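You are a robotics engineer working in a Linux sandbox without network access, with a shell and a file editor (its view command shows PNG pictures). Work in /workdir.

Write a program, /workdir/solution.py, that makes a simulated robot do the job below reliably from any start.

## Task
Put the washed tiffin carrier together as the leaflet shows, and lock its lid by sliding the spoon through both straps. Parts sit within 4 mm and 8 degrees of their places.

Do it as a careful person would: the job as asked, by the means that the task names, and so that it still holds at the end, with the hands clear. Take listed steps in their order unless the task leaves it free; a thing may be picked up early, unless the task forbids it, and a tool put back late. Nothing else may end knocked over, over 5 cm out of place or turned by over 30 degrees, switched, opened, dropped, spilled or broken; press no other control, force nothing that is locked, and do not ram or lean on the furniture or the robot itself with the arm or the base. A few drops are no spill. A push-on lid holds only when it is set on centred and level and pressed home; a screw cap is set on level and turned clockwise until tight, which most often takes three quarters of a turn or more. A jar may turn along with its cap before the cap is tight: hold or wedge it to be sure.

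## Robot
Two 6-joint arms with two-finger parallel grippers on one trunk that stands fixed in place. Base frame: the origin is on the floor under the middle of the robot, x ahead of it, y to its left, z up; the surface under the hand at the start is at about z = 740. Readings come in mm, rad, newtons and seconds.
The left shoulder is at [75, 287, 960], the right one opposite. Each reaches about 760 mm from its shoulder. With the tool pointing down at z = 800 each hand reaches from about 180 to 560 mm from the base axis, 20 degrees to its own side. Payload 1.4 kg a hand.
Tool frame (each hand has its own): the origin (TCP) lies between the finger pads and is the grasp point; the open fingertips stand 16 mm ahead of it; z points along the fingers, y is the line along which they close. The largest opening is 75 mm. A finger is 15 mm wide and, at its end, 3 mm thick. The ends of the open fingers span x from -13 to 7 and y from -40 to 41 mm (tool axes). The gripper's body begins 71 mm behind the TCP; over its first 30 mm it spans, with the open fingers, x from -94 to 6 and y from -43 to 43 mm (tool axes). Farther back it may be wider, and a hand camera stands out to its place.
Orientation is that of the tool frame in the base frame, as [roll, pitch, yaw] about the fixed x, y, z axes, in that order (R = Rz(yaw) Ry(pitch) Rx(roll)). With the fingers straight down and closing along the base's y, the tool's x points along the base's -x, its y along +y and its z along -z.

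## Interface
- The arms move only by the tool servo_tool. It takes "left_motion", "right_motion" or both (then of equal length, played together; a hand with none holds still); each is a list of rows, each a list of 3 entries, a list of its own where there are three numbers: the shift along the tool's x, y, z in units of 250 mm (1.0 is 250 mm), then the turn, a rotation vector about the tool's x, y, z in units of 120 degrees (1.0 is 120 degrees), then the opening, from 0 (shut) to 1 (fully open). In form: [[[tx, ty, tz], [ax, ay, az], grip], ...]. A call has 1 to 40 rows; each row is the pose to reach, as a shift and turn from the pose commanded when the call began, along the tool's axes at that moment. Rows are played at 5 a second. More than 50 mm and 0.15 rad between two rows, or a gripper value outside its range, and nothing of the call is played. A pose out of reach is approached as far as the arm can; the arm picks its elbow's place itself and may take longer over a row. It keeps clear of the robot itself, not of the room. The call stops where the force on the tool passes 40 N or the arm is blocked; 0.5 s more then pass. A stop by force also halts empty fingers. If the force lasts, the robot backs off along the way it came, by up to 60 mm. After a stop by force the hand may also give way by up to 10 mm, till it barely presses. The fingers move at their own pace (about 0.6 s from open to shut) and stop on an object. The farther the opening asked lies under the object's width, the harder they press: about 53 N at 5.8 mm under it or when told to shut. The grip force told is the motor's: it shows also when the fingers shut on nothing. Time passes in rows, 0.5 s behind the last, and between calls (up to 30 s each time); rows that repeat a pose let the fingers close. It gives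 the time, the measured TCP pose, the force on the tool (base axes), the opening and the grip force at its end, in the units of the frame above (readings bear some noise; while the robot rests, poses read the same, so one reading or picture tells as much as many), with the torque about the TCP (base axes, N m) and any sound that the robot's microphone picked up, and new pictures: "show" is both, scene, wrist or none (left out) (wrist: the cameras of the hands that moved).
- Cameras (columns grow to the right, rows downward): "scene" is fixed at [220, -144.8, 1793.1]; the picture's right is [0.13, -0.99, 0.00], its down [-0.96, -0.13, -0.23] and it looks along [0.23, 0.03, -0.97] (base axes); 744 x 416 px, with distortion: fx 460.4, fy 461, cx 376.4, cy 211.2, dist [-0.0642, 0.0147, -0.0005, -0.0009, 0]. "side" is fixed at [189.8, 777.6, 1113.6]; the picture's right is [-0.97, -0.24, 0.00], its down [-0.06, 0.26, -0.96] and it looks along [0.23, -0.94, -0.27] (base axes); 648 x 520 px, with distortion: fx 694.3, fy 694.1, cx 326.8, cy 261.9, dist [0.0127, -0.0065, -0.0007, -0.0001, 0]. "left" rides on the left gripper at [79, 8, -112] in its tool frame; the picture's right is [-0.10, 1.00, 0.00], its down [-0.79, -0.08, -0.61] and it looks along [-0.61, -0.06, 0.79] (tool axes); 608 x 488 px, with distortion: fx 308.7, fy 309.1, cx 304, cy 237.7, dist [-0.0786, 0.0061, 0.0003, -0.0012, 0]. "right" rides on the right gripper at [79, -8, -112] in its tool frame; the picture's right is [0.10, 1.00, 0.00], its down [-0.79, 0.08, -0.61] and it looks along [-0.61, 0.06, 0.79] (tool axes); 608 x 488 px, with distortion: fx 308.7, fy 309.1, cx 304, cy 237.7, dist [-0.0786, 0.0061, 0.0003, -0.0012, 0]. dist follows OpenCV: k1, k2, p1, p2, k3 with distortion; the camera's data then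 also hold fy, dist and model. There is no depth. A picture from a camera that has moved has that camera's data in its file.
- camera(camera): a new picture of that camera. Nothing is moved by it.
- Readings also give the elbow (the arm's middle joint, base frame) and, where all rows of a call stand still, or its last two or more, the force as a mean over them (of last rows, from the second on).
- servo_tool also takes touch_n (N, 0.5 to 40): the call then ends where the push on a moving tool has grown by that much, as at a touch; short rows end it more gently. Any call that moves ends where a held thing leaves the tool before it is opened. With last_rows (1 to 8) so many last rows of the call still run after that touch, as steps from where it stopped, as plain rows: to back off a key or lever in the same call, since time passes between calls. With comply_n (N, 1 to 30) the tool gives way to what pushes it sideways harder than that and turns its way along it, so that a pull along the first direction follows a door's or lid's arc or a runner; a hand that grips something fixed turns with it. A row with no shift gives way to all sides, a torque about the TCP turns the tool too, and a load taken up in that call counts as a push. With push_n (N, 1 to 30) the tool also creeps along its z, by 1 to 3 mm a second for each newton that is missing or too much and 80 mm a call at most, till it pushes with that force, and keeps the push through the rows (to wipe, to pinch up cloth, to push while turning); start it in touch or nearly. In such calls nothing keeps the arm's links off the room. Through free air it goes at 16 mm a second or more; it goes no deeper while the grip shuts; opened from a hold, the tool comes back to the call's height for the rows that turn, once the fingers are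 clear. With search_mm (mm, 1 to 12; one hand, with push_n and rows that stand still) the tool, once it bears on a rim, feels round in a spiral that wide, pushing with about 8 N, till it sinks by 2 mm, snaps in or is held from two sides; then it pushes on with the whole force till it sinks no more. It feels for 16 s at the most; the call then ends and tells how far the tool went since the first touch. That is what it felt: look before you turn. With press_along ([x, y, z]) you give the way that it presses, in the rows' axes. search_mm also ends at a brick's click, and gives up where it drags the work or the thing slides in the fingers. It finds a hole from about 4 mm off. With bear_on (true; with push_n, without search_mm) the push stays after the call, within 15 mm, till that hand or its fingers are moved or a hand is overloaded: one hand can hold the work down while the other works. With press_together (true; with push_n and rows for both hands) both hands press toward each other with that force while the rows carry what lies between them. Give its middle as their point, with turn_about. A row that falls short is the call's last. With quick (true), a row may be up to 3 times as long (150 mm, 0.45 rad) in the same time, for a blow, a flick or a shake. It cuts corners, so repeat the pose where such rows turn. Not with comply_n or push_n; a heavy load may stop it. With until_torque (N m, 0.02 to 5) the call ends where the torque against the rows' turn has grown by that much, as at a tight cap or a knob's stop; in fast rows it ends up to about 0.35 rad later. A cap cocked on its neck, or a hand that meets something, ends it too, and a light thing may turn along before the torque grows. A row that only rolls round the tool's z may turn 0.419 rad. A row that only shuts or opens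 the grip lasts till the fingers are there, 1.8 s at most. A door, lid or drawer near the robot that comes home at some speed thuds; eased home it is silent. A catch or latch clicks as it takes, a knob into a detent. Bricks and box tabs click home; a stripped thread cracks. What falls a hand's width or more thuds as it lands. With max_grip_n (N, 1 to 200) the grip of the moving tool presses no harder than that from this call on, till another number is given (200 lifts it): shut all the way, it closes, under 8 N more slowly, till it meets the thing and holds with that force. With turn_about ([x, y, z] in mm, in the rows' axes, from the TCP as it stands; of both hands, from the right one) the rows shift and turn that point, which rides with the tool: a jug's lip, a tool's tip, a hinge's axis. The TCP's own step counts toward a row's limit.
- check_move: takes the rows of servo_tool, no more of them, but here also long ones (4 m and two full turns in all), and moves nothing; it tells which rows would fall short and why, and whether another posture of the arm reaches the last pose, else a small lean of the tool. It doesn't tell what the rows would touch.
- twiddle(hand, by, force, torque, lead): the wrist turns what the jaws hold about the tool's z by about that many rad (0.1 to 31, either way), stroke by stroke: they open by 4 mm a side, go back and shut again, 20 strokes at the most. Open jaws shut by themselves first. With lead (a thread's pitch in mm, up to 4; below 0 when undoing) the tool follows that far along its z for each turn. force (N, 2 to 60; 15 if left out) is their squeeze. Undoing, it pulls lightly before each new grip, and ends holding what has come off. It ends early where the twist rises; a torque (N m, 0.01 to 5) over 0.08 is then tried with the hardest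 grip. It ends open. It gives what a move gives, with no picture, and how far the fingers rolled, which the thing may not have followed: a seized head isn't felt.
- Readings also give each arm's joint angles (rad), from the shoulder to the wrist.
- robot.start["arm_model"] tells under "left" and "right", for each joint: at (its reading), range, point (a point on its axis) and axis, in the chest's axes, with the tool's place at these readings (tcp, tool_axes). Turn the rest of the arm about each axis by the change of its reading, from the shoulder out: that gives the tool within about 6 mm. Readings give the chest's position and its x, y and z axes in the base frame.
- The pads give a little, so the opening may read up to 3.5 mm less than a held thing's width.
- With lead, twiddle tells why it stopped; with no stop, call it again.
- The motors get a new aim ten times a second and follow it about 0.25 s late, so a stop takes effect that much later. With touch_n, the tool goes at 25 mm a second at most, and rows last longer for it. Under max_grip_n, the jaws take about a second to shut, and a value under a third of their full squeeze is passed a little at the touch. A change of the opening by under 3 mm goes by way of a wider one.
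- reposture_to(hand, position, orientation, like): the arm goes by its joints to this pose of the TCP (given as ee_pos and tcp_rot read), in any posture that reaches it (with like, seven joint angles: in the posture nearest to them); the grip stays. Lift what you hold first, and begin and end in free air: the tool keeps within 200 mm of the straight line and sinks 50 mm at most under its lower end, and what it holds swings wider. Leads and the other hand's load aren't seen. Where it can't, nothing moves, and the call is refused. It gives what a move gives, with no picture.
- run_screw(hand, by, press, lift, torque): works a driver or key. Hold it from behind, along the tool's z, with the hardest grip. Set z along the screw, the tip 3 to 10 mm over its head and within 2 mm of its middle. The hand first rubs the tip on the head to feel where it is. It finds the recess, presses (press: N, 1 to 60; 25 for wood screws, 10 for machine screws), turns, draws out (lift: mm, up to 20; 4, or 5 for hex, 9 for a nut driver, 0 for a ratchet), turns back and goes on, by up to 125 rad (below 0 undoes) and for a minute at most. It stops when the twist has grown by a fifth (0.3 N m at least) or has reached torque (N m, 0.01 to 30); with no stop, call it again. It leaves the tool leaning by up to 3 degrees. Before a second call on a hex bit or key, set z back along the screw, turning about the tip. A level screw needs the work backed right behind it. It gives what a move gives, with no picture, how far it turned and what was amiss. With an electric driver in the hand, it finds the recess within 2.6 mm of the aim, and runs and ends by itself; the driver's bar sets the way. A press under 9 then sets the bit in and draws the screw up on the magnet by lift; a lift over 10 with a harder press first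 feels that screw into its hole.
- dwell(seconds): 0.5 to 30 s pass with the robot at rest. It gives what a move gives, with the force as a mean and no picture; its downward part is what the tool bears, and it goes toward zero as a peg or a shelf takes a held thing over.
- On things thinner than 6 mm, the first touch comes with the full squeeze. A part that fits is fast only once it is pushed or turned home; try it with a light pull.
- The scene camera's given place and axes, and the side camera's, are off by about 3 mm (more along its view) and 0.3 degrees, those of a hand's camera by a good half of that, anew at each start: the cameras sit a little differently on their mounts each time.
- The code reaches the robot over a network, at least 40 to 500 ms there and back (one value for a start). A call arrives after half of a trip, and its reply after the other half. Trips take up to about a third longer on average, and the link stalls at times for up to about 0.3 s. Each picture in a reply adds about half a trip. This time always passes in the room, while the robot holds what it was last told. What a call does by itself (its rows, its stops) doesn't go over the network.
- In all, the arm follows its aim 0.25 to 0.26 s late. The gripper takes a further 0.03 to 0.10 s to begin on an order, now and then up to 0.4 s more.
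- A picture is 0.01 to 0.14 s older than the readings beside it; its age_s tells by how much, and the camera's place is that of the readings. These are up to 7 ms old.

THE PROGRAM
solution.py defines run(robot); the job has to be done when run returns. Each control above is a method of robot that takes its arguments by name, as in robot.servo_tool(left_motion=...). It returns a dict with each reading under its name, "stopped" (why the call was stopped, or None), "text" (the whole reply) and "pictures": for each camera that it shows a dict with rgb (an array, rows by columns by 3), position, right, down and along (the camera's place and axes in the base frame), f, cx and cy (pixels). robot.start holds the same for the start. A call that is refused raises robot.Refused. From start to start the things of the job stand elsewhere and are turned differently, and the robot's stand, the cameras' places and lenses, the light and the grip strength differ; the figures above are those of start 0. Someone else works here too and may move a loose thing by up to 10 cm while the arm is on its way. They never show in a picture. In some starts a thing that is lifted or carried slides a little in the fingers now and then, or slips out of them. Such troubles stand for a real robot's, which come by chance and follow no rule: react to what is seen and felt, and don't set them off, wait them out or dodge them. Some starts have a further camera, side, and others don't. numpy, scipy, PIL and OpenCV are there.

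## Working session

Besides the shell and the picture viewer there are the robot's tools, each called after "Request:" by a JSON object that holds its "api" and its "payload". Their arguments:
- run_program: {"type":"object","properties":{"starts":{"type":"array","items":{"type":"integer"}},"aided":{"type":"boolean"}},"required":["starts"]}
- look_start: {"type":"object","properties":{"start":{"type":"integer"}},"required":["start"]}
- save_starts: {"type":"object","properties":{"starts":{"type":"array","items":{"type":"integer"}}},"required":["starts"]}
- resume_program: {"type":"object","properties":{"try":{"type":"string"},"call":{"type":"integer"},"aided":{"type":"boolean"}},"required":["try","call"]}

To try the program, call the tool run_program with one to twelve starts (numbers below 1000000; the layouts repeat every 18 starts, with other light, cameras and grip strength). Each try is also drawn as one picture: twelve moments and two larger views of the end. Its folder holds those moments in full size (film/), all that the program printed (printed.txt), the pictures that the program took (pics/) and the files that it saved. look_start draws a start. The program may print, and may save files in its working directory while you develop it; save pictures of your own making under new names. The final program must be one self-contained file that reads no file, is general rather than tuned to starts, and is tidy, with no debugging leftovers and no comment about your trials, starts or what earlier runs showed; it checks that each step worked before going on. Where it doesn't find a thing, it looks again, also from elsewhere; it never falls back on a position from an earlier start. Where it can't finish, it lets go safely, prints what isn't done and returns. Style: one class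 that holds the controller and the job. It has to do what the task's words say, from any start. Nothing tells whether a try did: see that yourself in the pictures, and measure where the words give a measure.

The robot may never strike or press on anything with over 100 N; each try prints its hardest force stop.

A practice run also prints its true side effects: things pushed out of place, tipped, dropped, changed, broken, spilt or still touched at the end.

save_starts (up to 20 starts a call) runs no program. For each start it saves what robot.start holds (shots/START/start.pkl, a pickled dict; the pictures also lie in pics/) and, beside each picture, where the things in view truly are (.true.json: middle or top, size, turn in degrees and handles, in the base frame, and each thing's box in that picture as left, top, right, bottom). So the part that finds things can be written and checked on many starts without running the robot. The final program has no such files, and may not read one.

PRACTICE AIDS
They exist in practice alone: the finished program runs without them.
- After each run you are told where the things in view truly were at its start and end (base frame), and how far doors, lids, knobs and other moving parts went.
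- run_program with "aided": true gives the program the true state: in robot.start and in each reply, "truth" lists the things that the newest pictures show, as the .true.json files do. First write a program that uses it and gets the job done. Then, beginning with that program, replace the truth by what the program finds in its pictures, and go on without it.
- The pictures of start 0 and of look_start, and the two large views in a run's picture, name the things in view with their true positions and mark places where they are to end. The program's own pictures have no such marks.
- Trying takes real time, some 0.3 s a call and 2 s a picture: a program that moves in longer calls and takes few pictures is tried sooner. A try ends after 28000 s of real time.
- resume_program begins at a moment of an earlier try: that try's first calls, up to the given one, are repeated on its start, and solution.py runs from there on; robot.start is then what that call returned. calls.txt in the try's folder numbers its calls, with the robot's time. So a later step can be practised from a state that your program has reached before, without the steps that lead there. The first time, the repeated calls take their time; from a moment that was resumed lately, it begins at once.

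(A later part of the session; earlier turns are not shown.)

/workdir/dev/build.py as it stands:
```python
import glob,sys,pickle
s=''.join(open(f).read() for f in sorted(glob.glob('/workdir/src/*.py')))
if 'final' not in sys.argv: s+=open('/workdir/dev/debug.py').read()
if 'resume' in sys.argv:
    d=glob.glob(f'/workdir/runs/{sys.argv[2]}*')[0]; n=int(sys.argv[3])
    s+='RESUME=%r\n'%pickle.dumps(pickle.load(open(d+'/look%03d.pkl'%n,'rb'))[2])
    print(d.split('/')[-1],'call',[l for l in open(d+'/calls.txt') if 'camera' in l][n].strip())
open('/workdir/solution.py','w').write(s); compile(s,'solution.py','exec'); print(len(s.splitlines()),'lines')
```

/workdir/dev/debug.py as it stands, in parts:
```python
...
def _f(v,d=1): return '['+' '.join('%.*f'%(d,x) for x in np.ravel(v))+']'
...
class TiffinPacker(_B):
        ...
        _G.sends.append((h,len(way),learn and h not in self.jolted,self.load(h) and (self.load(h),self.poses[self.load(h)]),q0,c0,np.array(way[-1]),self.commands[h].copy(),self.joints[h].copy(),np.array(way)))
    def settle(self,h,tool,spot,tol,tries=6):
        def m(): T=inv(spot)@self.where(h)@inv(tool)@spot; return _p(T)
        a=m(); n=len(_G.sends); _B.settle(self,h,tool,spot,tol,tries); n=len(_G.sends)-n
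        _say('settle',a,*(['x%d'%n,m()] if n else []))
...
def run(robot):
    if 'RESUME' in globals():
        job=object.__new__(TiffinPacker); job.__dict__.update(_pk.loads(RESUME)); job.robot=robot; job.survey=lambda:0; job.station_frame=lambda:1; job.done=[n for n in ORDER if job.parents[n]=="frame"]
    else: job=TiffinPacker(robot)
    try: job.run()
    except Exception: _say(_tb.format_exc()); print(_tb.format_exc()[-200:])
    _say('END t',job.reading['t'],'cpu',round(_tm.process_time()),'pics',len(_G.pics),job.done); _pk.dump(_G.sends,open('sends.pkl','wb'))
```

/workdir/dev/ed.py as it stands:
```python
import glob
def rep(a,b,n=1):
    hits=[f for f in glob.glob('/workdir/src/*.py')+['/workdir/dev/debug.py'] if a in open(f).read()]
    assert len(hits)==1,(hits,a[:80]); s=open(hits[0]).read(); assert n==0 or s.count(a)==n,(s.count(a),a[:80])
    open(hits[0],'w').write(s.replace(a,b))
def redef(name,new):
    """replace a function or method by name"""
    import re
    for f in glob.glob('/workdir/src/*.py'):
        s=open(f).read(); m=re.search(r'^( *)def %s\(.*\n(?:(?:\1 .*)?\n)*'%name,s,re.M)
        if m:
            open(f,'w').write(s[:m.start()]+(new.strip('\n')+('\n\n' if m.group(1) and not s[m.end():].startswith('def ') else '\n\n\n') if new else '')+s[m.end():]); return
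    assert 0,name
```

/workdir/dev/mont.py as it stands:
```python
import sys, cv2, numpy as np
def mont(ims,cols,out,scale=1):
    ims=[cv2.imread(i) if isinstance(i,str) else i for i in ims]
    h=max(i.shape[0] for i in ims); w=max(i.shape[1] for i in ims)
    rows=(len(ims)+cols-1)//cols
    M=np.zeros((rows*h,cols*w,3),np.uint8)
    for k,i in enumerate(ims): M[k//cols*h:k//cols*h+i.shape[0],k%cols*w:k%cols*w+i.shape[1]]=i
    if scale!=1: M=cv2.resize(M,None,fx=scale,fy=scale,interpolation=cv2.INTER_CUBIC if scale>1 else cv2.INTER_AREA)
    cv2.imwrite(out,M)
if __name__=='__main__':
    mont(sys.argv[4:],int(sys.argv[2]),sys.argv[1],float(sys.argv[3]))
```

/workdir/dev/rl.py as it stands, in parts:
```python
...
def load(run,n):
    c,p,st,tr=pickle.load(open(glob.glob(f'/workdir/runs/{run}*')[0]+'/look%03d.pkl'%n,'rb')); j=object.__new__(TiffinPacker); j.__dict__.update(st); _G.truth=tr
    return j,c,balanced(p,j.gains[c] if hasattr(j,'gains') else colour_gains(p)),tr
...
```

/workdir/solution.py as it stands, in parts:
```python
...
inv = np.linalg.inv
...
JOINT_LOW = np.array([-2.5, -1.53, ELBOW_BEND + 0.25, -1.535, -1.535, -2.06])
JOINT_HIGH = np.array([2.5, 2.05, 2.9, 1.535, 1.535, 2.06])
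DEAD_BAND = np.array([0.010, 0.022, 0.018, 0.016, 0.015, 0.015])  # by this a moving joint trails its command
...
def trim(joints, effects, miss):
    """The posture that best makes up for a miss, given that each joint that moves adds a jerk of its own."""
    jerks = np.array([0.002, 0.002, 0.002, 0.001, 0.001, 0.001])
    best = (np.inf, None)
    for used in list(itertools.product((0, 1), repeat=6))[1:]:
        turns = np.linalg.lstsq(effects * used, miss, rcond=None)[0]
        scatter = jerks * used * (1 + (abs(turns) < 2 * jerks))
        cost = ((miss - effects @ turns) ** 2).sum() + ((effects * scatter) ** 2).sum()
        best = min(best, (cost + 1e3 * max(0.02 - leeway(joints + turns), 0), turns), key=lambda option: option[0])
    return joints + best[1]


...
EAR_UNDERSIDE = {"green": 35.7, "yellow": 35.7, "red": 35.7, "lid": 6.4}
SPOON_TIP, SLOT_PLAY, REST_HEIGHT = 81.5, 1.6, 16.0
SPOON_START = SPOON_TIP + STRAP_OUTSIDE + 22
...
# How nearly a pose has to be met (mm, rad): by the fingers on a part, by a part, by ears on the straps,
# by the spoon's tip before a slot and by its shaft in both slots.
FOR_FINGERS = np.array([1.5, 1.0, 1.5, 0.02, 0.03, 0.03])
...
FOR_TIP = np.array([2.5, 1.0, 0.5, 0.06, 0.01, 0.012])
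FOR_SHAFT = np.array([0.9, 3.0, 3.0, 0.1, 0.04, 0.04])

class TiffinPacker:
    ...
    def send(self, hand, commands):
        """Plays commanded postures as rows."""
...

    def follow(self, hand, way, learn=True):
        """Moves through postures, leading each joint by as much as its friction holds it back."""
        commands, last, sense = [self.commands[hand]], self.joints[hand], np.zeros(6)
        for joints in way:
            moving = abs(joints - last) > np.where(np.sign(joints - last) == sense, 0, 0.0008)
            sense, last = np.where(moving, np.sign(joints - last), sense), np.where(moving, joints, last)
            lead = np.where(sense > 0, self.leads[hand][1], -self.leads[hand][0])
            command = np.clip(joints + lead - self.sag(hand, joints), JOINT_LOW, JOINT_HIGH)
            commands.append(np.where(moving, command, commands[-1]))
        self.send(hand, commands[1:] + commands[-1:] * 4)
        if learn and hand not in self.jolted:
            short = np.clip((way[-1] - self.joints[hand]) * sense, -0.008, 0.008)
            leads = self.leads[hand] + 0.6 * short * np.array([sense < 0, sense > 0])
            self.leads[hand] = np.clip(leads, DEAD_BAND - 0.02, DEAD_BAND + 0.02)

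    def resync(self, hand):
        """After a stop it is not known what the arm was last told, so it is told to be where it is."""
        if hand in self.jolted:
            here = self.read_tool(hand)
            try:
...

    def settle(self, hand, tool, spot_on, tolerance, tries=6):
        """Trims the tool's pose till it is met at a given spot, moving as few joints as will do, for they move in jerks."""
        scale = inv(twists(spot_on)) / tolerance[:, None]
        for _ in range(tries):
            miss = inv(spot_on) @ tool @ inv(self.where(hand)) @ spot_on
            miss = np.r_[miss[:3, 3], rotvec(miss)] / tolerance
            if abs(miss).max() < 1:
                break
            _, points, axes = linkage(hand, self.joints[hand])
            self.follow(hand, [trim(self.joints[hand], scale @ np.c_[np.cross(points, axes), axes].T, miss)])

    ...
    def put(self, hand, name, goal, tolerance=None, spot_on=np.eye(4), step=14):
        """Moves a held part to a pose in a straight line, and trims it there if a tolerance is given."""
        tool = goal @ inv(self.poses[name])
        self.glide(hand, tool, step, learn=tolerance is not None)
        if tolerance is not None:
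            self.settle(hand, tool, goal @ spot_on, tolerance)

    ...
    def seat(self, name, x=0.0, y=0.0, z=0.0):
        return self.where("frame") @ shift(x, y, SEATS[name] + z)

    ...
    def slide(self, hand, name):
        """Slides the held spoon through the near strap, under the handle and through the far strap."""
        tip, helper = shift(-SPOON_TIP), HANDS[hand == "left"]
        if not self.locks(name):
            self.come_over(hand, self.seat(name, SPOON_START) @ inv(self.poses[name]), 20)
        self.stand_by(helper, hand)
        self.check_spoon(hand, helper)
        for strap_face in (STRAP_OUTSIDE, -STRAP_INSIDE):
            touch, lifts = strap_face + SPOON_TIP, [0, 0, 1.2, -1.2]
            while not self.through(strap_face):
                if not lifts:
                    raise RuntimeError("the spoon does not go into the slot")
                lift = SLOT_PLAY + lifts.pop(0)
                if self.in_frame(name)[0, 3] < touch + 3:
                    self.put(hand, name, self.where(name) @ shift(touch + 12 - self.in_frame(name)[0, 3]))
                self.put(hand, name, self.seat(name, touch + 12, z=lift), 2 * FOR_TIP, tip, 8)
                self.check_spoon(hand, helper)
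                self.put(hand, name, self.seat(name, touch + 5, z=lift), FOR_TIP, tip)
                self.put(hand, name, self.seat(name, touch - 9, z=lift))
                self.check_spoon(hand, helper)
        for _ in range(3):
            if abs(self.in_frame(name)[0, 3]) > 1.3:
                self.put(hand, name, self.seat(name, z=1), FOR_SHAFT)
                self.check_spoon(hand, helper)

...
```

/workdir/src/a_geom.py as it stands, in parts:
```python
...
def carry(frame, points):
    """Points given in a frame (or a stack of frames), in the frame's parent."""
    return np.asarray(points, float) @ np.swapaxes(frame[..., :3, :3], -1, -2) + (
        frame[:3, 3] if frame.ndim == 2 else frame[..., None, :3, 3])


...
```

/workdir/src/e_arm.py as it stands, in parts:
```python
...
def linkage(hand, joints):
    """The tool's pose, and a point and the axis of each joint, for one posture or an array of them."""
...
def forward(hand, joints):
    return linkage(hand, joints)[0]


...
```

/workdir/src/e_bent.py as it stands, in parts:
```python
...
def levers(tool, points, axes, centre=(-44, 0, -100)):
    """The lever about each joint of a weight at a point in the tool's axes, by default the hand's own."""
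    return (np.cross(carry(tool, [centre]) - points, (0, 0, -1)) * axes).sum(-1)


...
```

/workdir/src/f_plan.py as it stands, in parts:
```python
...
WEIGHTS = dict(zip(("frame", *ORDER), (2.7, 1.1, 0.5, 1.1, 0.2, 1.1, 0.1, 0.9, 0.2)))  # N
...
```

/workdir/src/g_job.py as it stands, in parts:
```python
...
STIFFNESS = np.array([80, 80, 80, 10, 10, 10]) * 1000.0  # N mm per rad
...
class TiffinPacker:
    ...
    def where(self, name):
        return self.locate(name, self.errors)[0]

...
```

```bash
cd /workdir; cat $(ls -d runs/* | tail -1)/log.txt | cut -c1-170 | head -50
```

```text
> find spoon c0 t790
 > search scene  spoon c2 t792
  fit#0 scene OK fra:175/80/81 spo:57/88/87
  fit#0 scene OK spo:57/88/87
> install spoon c2 t792
 > pick spoon  c2 t792
  plan spoon None 0.0s
  plan spoon 16.1 right [48 0 15] tilt 10 [356 -188 741] 0.0s
  fit#1 right OK spo:41/88/88
  fit#2 right OK spo:32/88/87
  settle [3.3 0.3 3.8][-0.3 0.6 -0.2]
  settle [2.3 0.4 -1.3][-0.2 0.6 0.3] x4 [2.4 0.5 -1.1][-0.1 0.6 0.2]
  grip right 0 -> 7.8 50.1
  fit#3 right OK spo:13/88/0
     spoon hold [45.9 -0.4 15.7] lean 1.1 tilt 1
 plan spoon None 0.0s
 plan spoon 10.1 right [46 -0 16] tilt 9 [364 -188 741] 0.0s
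 > set_down spoon  c17 t821
  fit#4 right OK spo:13/87/0
     spoon hold [45.9 -0.1 15.8] lean 1.5 tilt 2
  settle [-0.6 5.4 -2.4][0.8 0.0 -0.1] x3 [0.9 -1.1 -0.6][0.0 -0.2 0.0]
  put [-0.5 2.2 1.0][0.6 0.2 -0.1] F [-0.1, 0.2, 5.7]
  grip right 24 -> 23.9 0.1
  fit#5 right OK spo:34/88/88
> install spoon c29 t848
 > pick spoon  c29 t848
  plan spoon 5.0 right [108 -0 15] tilt 30 [446 -4 880] 0.0s
  fit#6 right OK spo:66/88/87
  fit#7 right OK spo:61/87/87
  settle [1.1 -2.1 -0.0][0.4 -0.2 -0.5] x1 [0.6 1.4 1.5][-0.1 -0.6 0.0]
  settle [0.5 -0.1 -1.1][0.4 0.0 0.1]
  grip right 0 -> 31.0 49.8
  fit#8 right OK spo:56/83/80
     spoon hold [109.0 0.1 15.5] lean 1.2 tilt 1
 plan spoon 0.0 right [109 0 15] tilt 30 [446 -4 880] 0.0s
 > slide right spoon c41 t872
  fit#9 right OK spo:55/79/78
     spoon hold [108.1 -0.0 15.0] lean 0.5 rel [170.1 -0.7 21.0][-0.2 -0.4 -1.0] frame [444.5 -3.9 739.8] TRUE [170.0 1.0 20.5] yaw 0 tilt 1
  fit#10 left OK fra:147/80/81 spo:36/84/81
     spoon hold [108.3 0.2 14.5] lean 1.3 rel [169.9 -0.3 21.0][1.1 -0.7 -0.9] frame [444.8 -3.9 739.8] TRUE [170.0 1.0 20.5] yaw 0 tilt 1
  settle [0.9 1.1 -2.0][0.6 -0.2 0.0] x4 [0.1 0.1 -0.1][-0.1 -0.3 0.1]
  fit#11 right OK spo:49/77/75
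     spoon hold [107.8 0.2 14.8] lean 0.5 rel [160.1 0.9 1.8][-0.3 -0.2 0.3] frame [444.5 -3.0 739.8] TRUE [159.0 1.6 1.5] yaw 1 tilt 1
  fit#12 left OK fra:143/79/80 spo:56/81/79
     spoon hold [108.9 0.4 15.0] lean 1.1 rel [158.8 1.1 0.8][1.0 -0.7 0.3] frame [444.3 -3.2 739.8] TRUE [159.0 1.6 1.5] yaw 1 tilt 1
  settle [-0.1 1.5 1.0][0.3 0.1 -0.2] x1 [-0.1 -0.8 -0.1][-0.1 0.0 0.2]
  put [5.6 2.9 -1.0][0.1 -0.2 -0.4] F [2.5, -3.6, 0.3]
  fit#13 right OK spo:49/75/74
     spoon hold [108.2 0.3 15.0] lean 0.7 rel [148.2 -3.2 0.7][-0.5 0.3 -2.0] frame [446.0 1.0 739.8] TRUE [147.0 -3.1 0.5] yaw -2 tilt 2
  fit#14 left OK fra:147/78/78 spo:57/78/71
```

```bash
cd /workdir && sed -n 51,140p runs/025_start5/log.txt | grep -v "fit#" | sed 's/spoon hold.*rel/rel/' | cut -c1-150 | awk '{ if ($1=="rel" && p!="rel") {p="rel"; next}; p=$1; print}' | head -60; grep -n "slide" -A60 runs/019_start10/log.txt | grep -v "fit#" | sed 's/spoon hold.*rel/rel/' | cut -c1-150 | grep "put\|settle"
```

```text
  put [1.2 1.6 -1.0][-0.2 -0.1 -0.1] F [-2.9, 1.0, -0.5]
  settle [-0.1 0.5 -1.7][-0.0 -0.1 0.0] x1 [-1.1 -0.1 -0.2][-0.0 0.3 0.1]
     rel [155.8 1.1 1.9][0.6 0.2 0.4] frame [445.8 -0.8 739.8] TRUE [156.2 1.8 1.5] yaw 0 tilt 2
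  settle [-0.4 1.5 0.1][0.4 0.1 0.1] x3 [-1.0 0.7 -0.3][-0.0 0.0 -0.2]
  put [6.0 2.0 -0.5][-0.2 -0.1 -0.7] F [3.8, -3.3, 0.6]
     rel [146.8 -2.1 0.3][-0.3 -0.3 -1.8] frame [447.1 1.1 739.8] TRUE [147.1 -2.1 0.5] yaw -2 tilt 3
  put [-0.3 1.0 1.2][0.4 -0.1 0.3] F [-4.1, 1.3, -0.7]
  settle [-0.4 2.3 0.5][0.3 -0.2 -0.0] x4 [-0.5 -1.5 0.9][-0.8 0.1 -0.0]
     rel [156.2 -2.5 3.1][-0.7 -0.2 0.1] frame [447.0 1.2 739.8] TRUE [156.1 -2.3 2.5] yaw 0 tilt 4
  settle [-0.7 1.8 -1.0][-0.2 -0.0 -0.3] x4 [-0.2 -0.5 0.5][-0.2 -0.3 0.3]
  put [7.0 -2.6 -2.5][-0.5 -0.4 -0.5] F [1.9, -2.8, -1.5]
     rel [146.8 -3.3 0.1][-0.3 -0.3 -1.0] frame [447.0 2.2 739.8] TRUE [146.1 -2.4 0.5] yaw -1 tilt 4
  put [0.9 0.7 -1.0][0.4 -0.1 0.1] F [-2.4, 0.2, -0.5]
  settle [0.7 -0.9 -1.3][0.2 -0.2 0.1] x2 [0.6 -1.6 -0.2][-0.6 -0.0 0.1]
     rel [157.6 -1.1 -0.1][0.0 -0.3 0.3] frame [446.9 2.3 739.8] TRUE [157.3 0.3 0.5] yaw 1 tilt 4
  settle [0.5 -1.6 -2.2][-0.2 0.1 0.1] x6 [-0.4 0.4 -0.8][0.0 -0.4 -0.2]
  put [4.4 0.3 -2.4][0.1 -0.3 -0.3] F [3.5, -3.1, -0.4]
  JUMP yellow [450.0, 4.0, 809.0] -87.0 -> [449.0, 12.0, 809.0] -87.0 0
     rel [150.5 -0.3 -3.3][0.5 -0.5 -0.4] frame [446.4 10.6 739.8] TRUE [152.2 -0.1 -2.5] yaw 0 tilt 4
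  !! the spoon does not go into the slot
> recover c119 t996
 grip left 75.0 -> 75.0 0.0
 grip left 75.0 -> 75.0 0.0
 grip right 0 -> 31.0 49.7
 put [0.3 2.1 -2.0][-0.0 0.1 0.1] F [-4.9, 0.9, -0.4]
> install spoon c131 t1021
 plan spoon 0.2 right [110 1 14] tilt 32 [448 10 880] 0.0s
 > slide right spoon c131 t1021
     rel [167.0 -3.7 13.6][-1.6 -0.4 0.2] frame [449.0 9.0 739.8] TRUE [167.1 -2.8 13.5] yaw 0 tilt 5
  settle [0.5 0.8 -0.3][-0.0 -0.1 -0.2]
     rel [159.8 0.8 0.3][-0.4 -0.1 -0.3] frame [447.8 9.6 739.7] TRUE [160.3 1.5 0.5] yaw 0 tilt 4
  settle [-0.2 -0.2 1.6][-0.1 0.2 -0.1] x2 [-0.7 0.5 0.2][-0.0 0.2 -0.1]
  put [0.4 -0.7 0.3][0.2 0.1 0.1] F [3.2, -0.6, 0.2]
     rel [138.1 -1.4 2.0][0.2 -0.4 0.1] frame [448.6 9.4 739.7] TRUE [138.2 -0.3 2.5] yaw 0 tilt 3
  settle [0.6 -0.9 -0.7][-0.0 -0.0 0.3]
     rel [31.1 1.2 1.2][-0.4 0.1 0.3] frame [448.4 9.4 739.7] TRUE [31.1 1.3 1.5] yaw 0 tilt 3
  settle [0.2 0.6 0.8][-0.1 0.2 -0.1] x1 [0.4 -0.3 -0.1][0.4 0.2 0.3]
  put [-0.8 -0.5 0.3][0.3 -0.1 0.2] F [-4.1, -1.4, -0.6]
     rel [9.8 -0.0 1.6][-0.1 -0.2 0.3] frame [448.1 9.6 739.7] TRUE [10.1 0.4 2.5] yaw 0 tilt 2
  settle [1.0 0.5 0.0][0.2 -0.1 -0.0] x1 [-0.4 -0.0 0.5][-0.0 0.3 -0.1]
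     rel [-0.6 -0.5 0.6][-0.1 0.1 -0.1] frame [448.4 9.6 739.7] TRUE [-1.0 -1.0 0.5] yaw 0 tilt 2
 grip right 48 -> 48.0 0.1
    spoon rel [-1.0 -0.7 0.2][0.6 0.1 0.1] frame [448.0 9.9 739.6] TRUE [-1.0 -1.0 0.5] yaw 0 tilt 0
    spoon rel [-1.3 -0.7 0.2][0.5 0.0 -0.2] frame [448.0 9.8 739.6] TRUE [-1.0 -1.0 0.5] yaw 0 tilt 0
END t 1100.6 cpu 23 pics 43 ['green', 'rack', 'yellow', 'divider', 'red', 'cup', 'lid', 'spoon']
248-  settle [-0.5 0.4 1.2][0.0 -0.0 -0.3] x5 [-1.1 0.0 -0.1][-0.1 -0.0 0.1]
253-  settle [-2.1 -1.0 0.9][0.4 0.1 0.3] x2 [-1.5 0.3 -0.5][-0.4 -0.1 -0.2]
254-  put [-1.7 -0.2 -2.6][-0.5 0.7 0.1] F [4.3, -0.7, 0.3]
259-  settle [-0.4 -0.0 -2.5][0.0 0.1 0.1] x4 [-1.2 -0.2 -0.7][-0.2 0.2 0.0]
264-  settle [0.1 0.4 1.8][0.2 0.4 0.3] x4 [0.9 -0.2 -0.5][-0.3 -0.5 -0.1]
265-  put [-1.3 0.3 0.6][-0.1 0.1 0.0] F [-3.9, -1.4, -0.8]
270-  settle [-0.2 0.1 0.1][-0.0 0.0 -0.1]
```

```bash
cd /workdir && cat > /tmp/a.py <<E
import glob,pickle,sys
sys.argv=['x']; exec(open('/workdir/dev/rl.py').read())
S=pickle.load(open('/workdir/runs/025_start5/sends.pkl','rb'))
S=[s for s in S if s[3] and s[0]=='right']
f=lambda v:' '.join('%4.0f'%x for x in 1e3*v)
qp=None
for s in S[7:42]:
    h,n,l,ld,q0,c0,aim,c,q,way=s
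    tip=lambda q:carry(forward(h,q)@ld[1],(-81.5,0,2))
    print(n,int(l),'want',f(aim-q0),'|off0',f(c0-q0),'|off',f(c-q),'|err',f(q-aim),'|tip',_f(tip(q)-tip(aim)))
print(aim)
E
python3 /tmp/a.py
```

```text
4 1 want    0 -102  -31  133    0    0 |off0    7   22   11  -18   16   12 |off    5  -23  -22   14   10   10 |err    2   -5   -7    4    6    3 |tip [2.3 -0.8 1.1]
8 1 want   56   65 -627  529  -23   53 |off0    5  -23  -21   12   10   10 |off    9   32  -38   20  -19   12 |err   -3  -12   13   -4    1    3 |tip [-0.9 -1.3 1.0]
5 1 want   24   42   25  -51  -12   11 |off0    8   29  -33   16  -19   12 |off    9   29    1   -3  -22   14 |err   -1   -4   11  -17    3   -1 |tip [1.1 -0.9 -1.9]
1 1 want    0    0    0    5   -8    0 |off0    9   29    1   -3  -22   14 |off    9   22    2   15  -21   13 |err    0    7   -1    3    1    1 |tip [-1.0 -0.1 -2.7]
1 1 want    0    0  -11   10    0    0 |off0    9   22    2   15  -21   13 |off    9   22  -27   12  -18   13 |err    0    0   -2    4   -3    0 |tip [-0.2 0.6 1.3]
1 1 want    0    0    0    0    6    0 |off0    9   22  -27   12  -18   13 |off    8   22  -26   12   17   13 |err    1    0   -2    0   -4    1 |tip [0.5 0.9 1.2]
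1 1 want    0    0    0    0    5    0 |off0    8   22  -26   12   17   13 |off    6   22  -21    9   10   13 |err    2    0   -4    3    5    0 |tip [0.0 -0.1 -0.2]
3 1 want   13    6   -5    5  -13   21 |off0    5   21  -19    8   10   13 |off    9   30  -30   19  -19   11 |err   -1   -3    2   -5   -2    3 |tip [1.5 0.1 1.1]
1 1 want    0    0    0    4    4   -4 |off0    9   30  -30   19  -19   11 |off    8   26  -27   13   14  -13 |err    1    4   -3    4   -2   -3 |tip [-0.9 0.7 -0.2]
4 0 want   36   -8   11  -28   -2   45 |off0    8   26  -27   13   14  -13 |off   22  -33   16  -19  -23   19 |err  -13    7   -8    3    3   -7 |tip [3.5 -5.7 -1.3]
3 0 want  -30    6   -8   20    2  -35 |off0   22  -33   16  -17  -25   17 |off   -4   20  -19   10   12  -14 |err   -2    9  -10    5    2   -1 |tip [1.7 -1.3 -1.2]
4 1 want    3   40  -69   55   -1  -42 |off0   -4   20  -19   10   12  -14 |off    8   25  -30   18  -21  -15 |err    1    4    0   -4    1    1 |tip [0.5 0.1 -1.8]
1 1 want    0    0    0    3   -6    0 |off0    8   25  -30   18  -21  -15 |off    8   25  -29   17  -21  -12 |err    0    0   -1    0    1   -3 |tip [-0.1 -0.2 -0.1]
3 1 want   12   -2    3   -1    3   21 |off0    7   24  -26   15  -21  -10 |off    8  -28   11  -11   15   15 |err    1    2   -3   -4   -2   -2 |tip [1.5 0.5 0.2]
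1 1 want    0    0    0    6    0    0 |off0    8  -28   11  -11   15   15 |off    7  -28   10   11   12   14 |err    1    0    1    6    3    0 |tip [-1.8 -0.4 -1.0]
1 1 want    0    0    0   -5   -3    3 |off0    7  -28   10   11   12   14 |off    7  -26    6  -14  -21   14 |err    1   -2    3    2    0   -1 |tip [-1.6 0.2 -0.1]
1 1 want    0    0    0   -5    0    2 |off0    7  -26    6  -14  -21   14 |off    6  -26    6  -11  -21   12 |err    0   -0    0   -2   -0    2 |tip [0.8 0.1 0.0]
3 0 want   33   -8   10  -21   -2   35 |off0    6  -26    6  -11  -21   12 |off   22  -33   18  -20  -24   15 |err  -14    6   -8    8    3   -3 |tip [3.2 -6.0 -0.8]
3 0 want  -29    6  -10   20    2  -33 |off0   22  -32   17  -19  -25   13 |off   -7   27  -24   13   13  -10 |err    2   -1   -5    1    2   -4 |tip [0.5 0.3 1.0]
4 1 want   -2   30  -48   38   -5  -34 |off0   -7   27  -24   13   13  -10 |off   -8   24  -20   13  -24  -18 |err    2    3   -9    0    3    4 |tip [2.3 0.4 0.4]
1 1 want    0    0    0    9    3    0 |off0   -8   24  -20   13  -24  -18 |off   -7   24  -20   11    9  -14 |err   -1    0    0    3    5   -4 |tip [-1.1 -1.3 -1.2]
1 1 want    0    0    0   -3   -5    3 |off0   -7   24  -20   11    9  -14 |off   -7   24  -14  -15  -25   15 |err    0    0   -6    3    2   -3 |tip [0.8 -0.4 1.0]
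1 1 want    0    0   10   -7   -6    2 |off0   -7   24  -14  -15  -25   15 |off   -7   19   19  -19  -20   16 |err   -1    5  -10    6   -4   -2 |tip [1.0 0.4 1.5]
1 1 want    0    0    0    3    6    0 |off0   -7   19   19  -19  -20   16 |off   -6   19   17    7   16   15 |err   -1    0    2    5   -5    1 |tip [-1.6 0.7 0.8]
3 1 want   10   -7   13  -25   -5   14 |off0   -5   19   15    4   16   15 |off    6  -33   20  -17  -22    7 |err    2    6   -6   -0   -0    8 |tip [1.7 0.8 -1.0]
1 1 want    0    0    0    5   -3   -6 |off0    6  -33   20  -17  -22    7 |off    6  -32   12   11  -18  -18 |err    0   -1    8   -3   -4    2 |tip [-1.3 0.7 -0.6]
1 1 want    0    0  -11    7    8    0 |off0    6  -32   12   11  -18  -18 |off    6  -32  -16   13   14  -16 |err    0    0   -9   -3    0   -2 |tip [3.1 0.0 2.0]
1 1 want    0    0    9    0    0   -3 |off0    6  -32  -16   13   14  -16 |off    6  -32   21    7   13  -16 |err    0    0   -4    6    1   -1 |tip [-0.6 -0.2 0.8]
1 1 want    0    0    0    0    3    4 |off0    6  -32   21    7   13  -16 |off    5  -32   21    7   15   15 |err    0   -1    0    0   -1   -4 |tip [-0.5 0.3 0.5]
3 0 want   31  -13   26  -37   -8   41 |off0    5  -32   21    7   15   15 |off   21  -26    5  -18  -27   18 |err  -15   -5   15    1    8   -5 |tip [-1.4 -7.2 -3.3]
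3 0 want  -29    7  -11   21    3  -33 |off0   21  -23    2  -15  -27   17 |off   -6   27  -25   20   13  -13 |err   -1   -1    5   -8    2   -4 |tip [0.6 -0.9 -1.1]
3 1 want    0   25  -39   25   -6  -17 |off0   -6   27  -25   20   13  -13 |off   -6   30  -30   20  -23  -15 |err   -0   -5   10   -8    4   -2 |tip [-0.8 -0.7 -1.3]
1 1 want    0    0    0   -3   -6    0 |off0   -6   30  -30   20  -23  -15 |off   -5   19  -12  -17  -20   -8 |err   -0   11  -18    1   -2   -7 |tip [3.6 0.0 0.2]
1 1 want    0    0    0   18    3    8 |off0   -5   19  -12  -17  -20   -8 |off   -5   19  -12   10   13   15 |err   -1    0   -0    7    2   -2 |tip [-1.7 -0.6 -0.3]
3 1 want   12   -2    5  -12   -8   19 |off0   -4   18  -10    9   12   15 |off    8  -33   14  -15  -20   19 |err   -2    2    6   -2   -1   -4 |tip [-1.5 -0.5 -2.2]
[-0.02  0.62  1.36  1.25 -0.56 -1.59]
```

```bash
cd /workdir && cat > dev/lead.py <<'E'
import glob,pickle,sys
runs=sys.argv[1:]; sys.argv=['x']; exec(open('/workdir/dev/rl.py').read())
D=[]
for f in sum([glob.glob(f'/workdir/runs/{r}*/sends.pkl') for r in runs],[]):
    for h,n,l,ld,q0,c0,aim,c,q,way in pickle.load(open(f,'rb')):
        if not l: continue
        sag=WEIGHTS[ld[0]]*levers(*linkage(h,q),ld[1][:3,3])/STIFFNESS if ld else np.zeros(6)
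        last,sense,run=q0,np.zeros(6),np.zeros(6)
        for w in way:
            mv=abs(w-last)>np.where(np.sign(w-last)==sense,0,0.0008); s2=np.where(mv,np.sign(w-last),sense)
            run=np.where(s2==sense,run,0)+np.where(mv,abs(w-last),0); sense,last=s2,np.where(mv,w,last)
        for j in range(6):
            if sense[j]: D.append((f+h,j,sense[j],n,run[j],1e3*(c[j]+sag[j]-q[j])*sense[j],1e3*(q[j]-aim[j])*sense[j],1e3*(c0[j]-q0[j])*sense[j],abs(q[j]-q0[j])))
for j in range(6):
    d=[x for x in D if x[1]==j]; off=np.array([x[5] for x in d]); err=np.array([x[6] for x in d]); n=np.array([x[3] for x in d]); run=np.array([x[4] for x in d]); s=np.array([x[2] for x in d])
    o=['j%d n%d err: trim %.1f+-%.1f short %.1f+-%.1f long %.1f+-%.1f'%(j,len(d),*[g(err[m]) for m in (n==1,(n>1)&(n<6),n>=6) for g in (np.mean,np.std)])]
    X=np.c_[np.ones(len(d)),s,n==1,(n>1)*np.minimum(run,.02)/.02,np.minimum(run,.2)/.2,(n==1)*np.minimum(run,.01)/.01]
    b=np.linalg.lstsq(X,off,rcond=None)[0]; print(*o,'\n   b',b)
    for base,nm in ((X@b,'reg'),(off*0+off.mean(),'flat')):
      o=[]
      for g in (0,.1,.2,.4,.6):
        for cross in (0,1):
          st={}; r=[]
          for x,m in zip(d,base):
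            k=(x[0],x[2]); e=x[5]-m-st.get(k,0); r.append(e); st[k]=st.get(k,0)+g*np.clip(e,-8,8); k2=(x[0],-x[2]); st[k2]=st.get(k2,0)-cross*.5*g*np.clip(e,-8,8)
          r=np.array(r); o.append('%.1f/%.1f'%(r[n==1].std(),r[n>1].std()))
        o.append('|')
      print('   ',nm,*o)
E
python3 dev/lead.py 017 019 025 022
```

```text
j0 n975 err: trim -2.2+-2.0 short -0.3+-2.2 long 0.9+-4.2 
   b [ 6.88 -0.19 -1.8   2.97 -2.83  8.68]
    reg 2.8/3.0 2.8/3.0 | 2.7/2.9 2.6/2.9 | 2.4/2.9 2.3/2.9 | 2.1/3.0 2.1/3.0 | 1.9/3.1 2.2/3.1 |
    flat 3.3/3.1 3.3/3.1 | 3.0/3.0 2.9/3.0 | 2.7/3.0 2.5/3.0 | 2.2/3.1 2.3/3.1 | 2.0/3.2 2.8/3.2 |
j1 n1450 err: trim -1.7+-5.9 short -1.0+-5.3 long 3.2+-8.7 
   b [ 25.32  -2.11   0.96   5.52 -11.22   4.47]
    reg 6.6/6.2 6.6/6.2 | 6.5/6.1 6.5/6.1 | 6.3/6.2 6.3/6.2 | 5.9/6.3 6.2/6.3 | 5.6/6.6 6.1/6.5 |
    flat 6.8/7.2 6.8/7.2 | 6.5/6.9 6.4/6.9 | 6.3/7.0 6.2/7.0 | 6.0/7.1 6.2/7.2 | 5.8/7.2 6.2/7.4 |
j2 n1373 err: trim 0.4+-10.0 short 0.3+-7.3 long -0.3+-8.9 
   b [16.22 -2.55 -1.36  1.25  0.84  3.62]
    reg 11.6/7.4 11.6/7.4 | 11.0/7.3 11.0/7.3 | 10.8/7.4 10.9/7.4 | 10.3/7.6 10.6/7.6 | 10.0/7.8 10.3/7.8 |
    flat 11.2/7.9 11.2/7.9 | 11.1/7.5 11.0/7.5 | 10.8/7.5 11.0/7.5 | 10.4/7.7 10.6/7.7 | 10.0/7.9 10.3/7.9 |
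j3 n1705 err: trim -1.5+-7.4 short 0.1+-6.4 long 0.6+-8.1 
   b [12.27 -0.56 -3.53  3.86  0.53 17.54]
    reg 10.0/6.8 10.0/6.8 | 8.3/6.8 8.3/6.8 | 7.7/6.8 7.6/6.7 | 7.3/6.9 7.2/6.8 | 7.2/7.0 7.2/7.0 |
    flat 11.2/6.8 11.2/6.8 | 9.3/6.9 9.3/6.9 | 8.3/6.9 8.2/6.8 | 7.3/6.9 7.1/6.8 | 6.9/7.1 6.8/7.0 |
j4 n1380 err: trim -1.4+-5.9 short 0.2+-3.3 long 0.4+-5.5 
   b [14.85 -0.12 -4.11  0.56  1.05 14.96]
    reg 8.2/4.6 8.2/4.6 | 7.1/4.4 7.6/4.4 | 6.8/4.3 7.1/4.3 | 6.5/4.3 6.4/4.3 | 6.3/4.3 6.1/4.3 |
    flat 9.0/4.6 9.0/4.6 | 7.5/4.4 8.1/4.4 | 7.0/4.5 7.3/4.4 | 6.3/4.4 6.1/4.5 | 5.8/4.4 5.5/4.5 |
j5 n1325 err: trim -0.4+-3.4 short -0.1+-3.2 long 1.6+-6.3 
   b [13.35 -0.05  0.12  0.1   0.74  3.68]
    reg 3.9/4.7 3.9/4.7 | 3.5/4.5 3.5/4.5 | 3.4/4.5 3.3/4.5 | 3.3/4.5 3.2/4.6 | 3.3/4.6 3.3/4.7 |
    flat 4.0/4.7 4.0/4.7 | 3.6/4.5 3.5/4.6 | 3.4/4.5 3.3/4.5 | 3.3/4.6 3.2/4.6 | 3.4/4.7 3.3/4.8 |
```

```bash
cd /workdir && python3 - <<'E'
exec(open('dev/ed.py').read())
redef('follow','''
    def follow(self, hand, way, learn=True):
        """Moves through postures, leading each joint by as much as its friction holds it back.

        In the end the leads are taken back, so that the friction holds each joint still.
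        """
        commands, last, sense = [], self.joints[hand], np.zeros(6)
        down, up = self.leads[hand]
        for joints in way:
            moving = abs(joints - last) > np.where(np.sign(joints - last) == sense, 0, 0.0008)
            sense, last = np.where(moving, np.sign(joints - last), sense), np.where(moving, joints, last)
            at_rest = last + (up - down) / 2 - self.sag(hand, last)
            commands.append(at_rest + sense * (up + down) / 2)
        self.send(hand, np.clip(commands + commands[-1:] * 5 + [at_rest], JOINT_LOW, JOINT_HIGH))
        if learn and hand not in self.jolted:
            short = np.clip((way[-1] - self.joints[hand]) * sense, -0.008, 0.008)
            leads = self.leads[hand] + 0.4 * short * np.array([sense < 0, sense > 0])
            self.leads[hand] = np.clip(leads, DEAD_BAND - 0.016, DEAD_BAND + 0.016)
''')
rep("jerks = np.array([0.002, 0.002, 0.002, 0.001, 0.001, 0.001])","jerks = np.array([0.0015, 0.003, 0.0035, 0.002, 0.0015, 0.0015])")
rep("(1 + (abs(turns) < 2 * jerks))","(1 + 0.5 * (abs(turns) < jerks))")
rep('''            self.follow(hand, [trim(self.joints[hand], scale @ np.c_[np.cross(points, axes), axes].T, miss)])''',
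'''            joints = trim(self.joints[hand], scale @ np.c_[np.cross(points, axes), axes].T, miss)
            self.follow(hand, np.linspace(self.joints[hand], joints, 4)[1:], learn=tries > 1)''')
rep('''                self.put(hand, name, self.seat(name, touch - 9, z=lift))
''','''                inside = self.seat(name, touch - 8, z=lift)
                self.settle(hand, inside @ inv(self.poses[name]), inside @ tip, FOR_THRUST, 1)
''')
rep('''FOR_SHAFT =''','''FOR_THRUST = np.array([2.0, 1.5, 0.4, 0.1, 0.04, 0.03])
FOR_SHAFT =''')
rep("# by the spoon's tip before a slot and by its shaft in both slots.","# by the spoon's tip before a slot and on its way in, and by its shaft in both slots.")
rep("81.5, 1.6, 16.0","81.5, 1.9, 16.0")
rep("tolerance, tries=6):","tolerance, tries=8):")
rep("tol,tries=6)","tol,tries=8)")
E
python3 dev/build.py resume 021_start5 12; sed -i 's/job.survey=lambda:0;/job.rest=job.clutter[-len(SPOON_REST):]; job.survey=lambda:job.find(["spoon"]);/' solution.py
```

```text
021_start5 call 61 140.0 s camera
1683 lines
```

Request:
{"api": "resume_program", "payload": {"try": "021_start5", "call": 507, "aided": true}}

```text
start 5: the program ran to its end; ended at 954 s after 79 calls; force stops 0; side effects: none; picture: runs/026_start5/film.png
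truly, at the start (base frame, mm): tiffin frame middle [446.0, 0.0, 820.0], turned -90.0 degrees; green tin middle [290.0, -231.0, 763.0], turned -58.0 degrees; yellow tin middle [495.0, 237.0, 763.0], turned -107.0 degrees; red tin middle [286.0, 284.0, 763.0], turned 114.0 degrees; rice rack middle [322.0, 88.0, 755.0], turned -98.0 degrees; divider middle [309.0, -67.0, 755.0], turned 8.0 degrees; sauce cup middle [540.0, 32.0, 754.0], turned 100.0 degrees; tiffin lid middle [476.0, -168.0, 762.0], turned -2.0 degrees; long spoon middle [225.0, -4.0, 757.0], turned -94.0 degrees; spoon rest middle [225.0, -1.0, 748.0], turned -94.0 degrees; new washer middle [341.0, 425.0, 759.0], turned -90.0 degrees; knurled headgear middle [426.0, 415.0, 778.0], turned -90.0 degrees; thumb nut middle [256.0, 430.0, 748.0], turned -90.0 degrees; tiffin leaflet middle [685.0, 0.0, 873.0], turned -90.0 degrees
truly, at the end (base frame, mm): tiffin frame middle [446.0, 0.0, 820.0], turned -90.0 degrees; green tin middle [445.0, 0.0, 767.0], turned 90.0 degrees; yellow tin middle [447.0, 0.0, 809.0], turned -90.0 degrees; red tin middle [446.0, -1.0, 851.0], turned -90.0 degrees; tiffin lid middle [447.0, 1.0, 890.0], turned -90.0 degrees; long spoon middle [447.0, -21.0, 881.0], turned -90.0 degrees; spoon rest middle [225.0, -1.0, 748.0], turned -94.0 degrees; thumb nut middle [256.0, 430.0, 748.0], turned -90.0 degrees; cross handle middle [261.0, 675.0, 746.0], turned -75.0 degrees; new washer middle [341.0, 425.0, 759.0], turned -90.0 degrees; knurled headgear middle [426.0, 415.0, 778.0], turned -90.0 degrees; scrap tray middle [391.0, 715.0, 753.0], turned -88.0 degrees
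```

```bash
cd /workdir; D=$(ls -d runs/* | tail -1); grep "settle\|put\|!!" $D/log.txt | cut -c1-170 | head -40; sed -i "s#runs/025_start5#$D#; s/S\[7:42\]/S[5:32]/" /tmp/a.py; python3 /tmp/a.py
```

```text
  settle [0.8 -0.0 3.7][-0.2 0.2 -0.2]
  settle [1.2 0.1 -0.9][-0.2 0.2 0.0]
  settle [-0.7 -0.8 -2.3][-0.2 0.2 0.0]
  put [-0.4 -1.4 1.7][-0.1 0.2 -0.1] F [-1.6, 0.3, 2.3]
  settle [2.8 1.3 2.5][-0.5 -0.1 0.0]
  settle [0.9 0.8 -1.1][-0.3 -0.0 0.1]
  settle [1.5 2.4 -1.4][0.2 -0.0 -0.2] x2 [0.6 0.0 -0.6][-0.1 0.3 0.1]
  settle [0.9 0.8 2.4][0.2 0.1 -0.0] x1 [0.3 0.8 0.4][-0.1 -0.4 -0.3]
  settle [13.3 0.8 0.4][-0.1 -0.4 -0.3] x1 [-1.1 1.1 -0.3][0.0 -0.6 0.1]
  settle [-0.6 -0.1 1.2][0.2 0.4 0.0] x1 [0.2 -0.1 -0.1][0.4 0.2 0.2]
  settle [0.1 0.6 1.5][0.2 -0.0 0.3] x1 [-0.6 0.6 -0.1][-0.0 -0.4 -0.0]
  settle [12.4 0.6 -0.1][-0.0 -0.4 -0.0] x1 [-0.3 0.7 0.1][0.4 -0.4 -0.2]
  settle [0.6 1.5 -0.7][0.3 0.1 -0.0]
9 1 want   37   92 -676  563  -25   24 |off0   -2   -4    2   -7   -3    2 |off    5   -2   -3   -8   -6    1 |err   -7   -1   -3    6    2    1 |tip [0.9 -3.2 0.4]
6 1 want   39   41   21  -47   -4   24 |off0    5   -2   -3   -8   -6   -0 |off    3   -6   -5    3   -4    1 |err   -4    4   -1   -6    0    1 |tip [2.4 -1.5 -1.3]
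3 1 want    0    0    0    8   -5   -5 |off0    3   -6   -5    3   -4    1 |off    1   -4   -5   -0   -6   -2 |err    0    1    0   -1    2    4 |tip [0.7 -0.4 -1.0]
3 1 want    0    0    0    0   -4   -6 |off0    1   -4   -5   -0   -6   -2 |off    1   -3   -5   -1   -7    0 |err    0    0    0    0    2    0 |tip [-0.0 -0.4 -0.6]
3 1 want   18    3  -10   10   -3   28 |off0    1   -3   -4   -1   -7    0 |off    3   -0   -1   -6   -4    3 |err   -3   -3   -5    5   -1   -2 |tip [0.8 -0.9 2.5]
3 1 want    7    0    0    0   10    8 |off0    3   -0   -1   -6   -4    3 |off    2   -2   -4   -2   -3   -3 |err   -1    0    0    0   -2    4 |tip [0.8 -0.3 0.4]
3 0 want   35   -0    0  -13    0   35 |off0    2   -2   -4   -2   -3   -3 |off   -2   -2   -4    6   -4   -0 |err    3    0    0   -8    0    0 |tip [1.3 1.3 -0.0]
16 1 want  255   18  -15 -151  -15  297 |off0   -2   -2   -4    5   -4   -0 |off    3    1  -12    6    3    1 |err   -2   -4    8   -9   -7   -1 |tip [0.1 0.6 1.5]
3 1 want    0    0    0    0    5   -2 |off0    3    1  -12    6    3    1 |off    2   -2   -6   -1   -3    4 |err    0    0    0   -1    0   -3 |tip [-0.1 0.1 -0.0]
3 1 want   21   -3   -4   -8    9   35 |off0    2   -2   -6   -1   -3    4 |off    2   -5    5  -10   -3    7 |err   -1    3  -11    8    1   -6 |tip [0.6 -0.0 1.5]
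3 1 want    4    0    0    0    6    6 |off0    2   -5    5  -10   -3    7 |off    2   -2   -5   -3   -3   -2 |err    0    0    0    0    0    4 |tip [0.4 -0.0 -0.2]
3 0 want   30    0    0  -24    6   35 |off0    2   -2   -5   -3   -3   -2 |off    1   -2   -5   -1   -3   -2 |err    1    0    0   -3    0    4 |tip [0.8 0.4 0.1]
3 1 want   15   20  -17   -5  -16   14 |off0    1   -2   -5    1   -4   -4 |off    4   -3   -8    4   -3    3 |err   -2    0    3   -7    0   -2 |tip [1.5 -0.6 -0.6]
[ 0.34  0.56  1.45  0.97 -0.56 -1.14]
```

```bash
cd /workdir && python3 dev/build.py
```

```text
1682 lines
```

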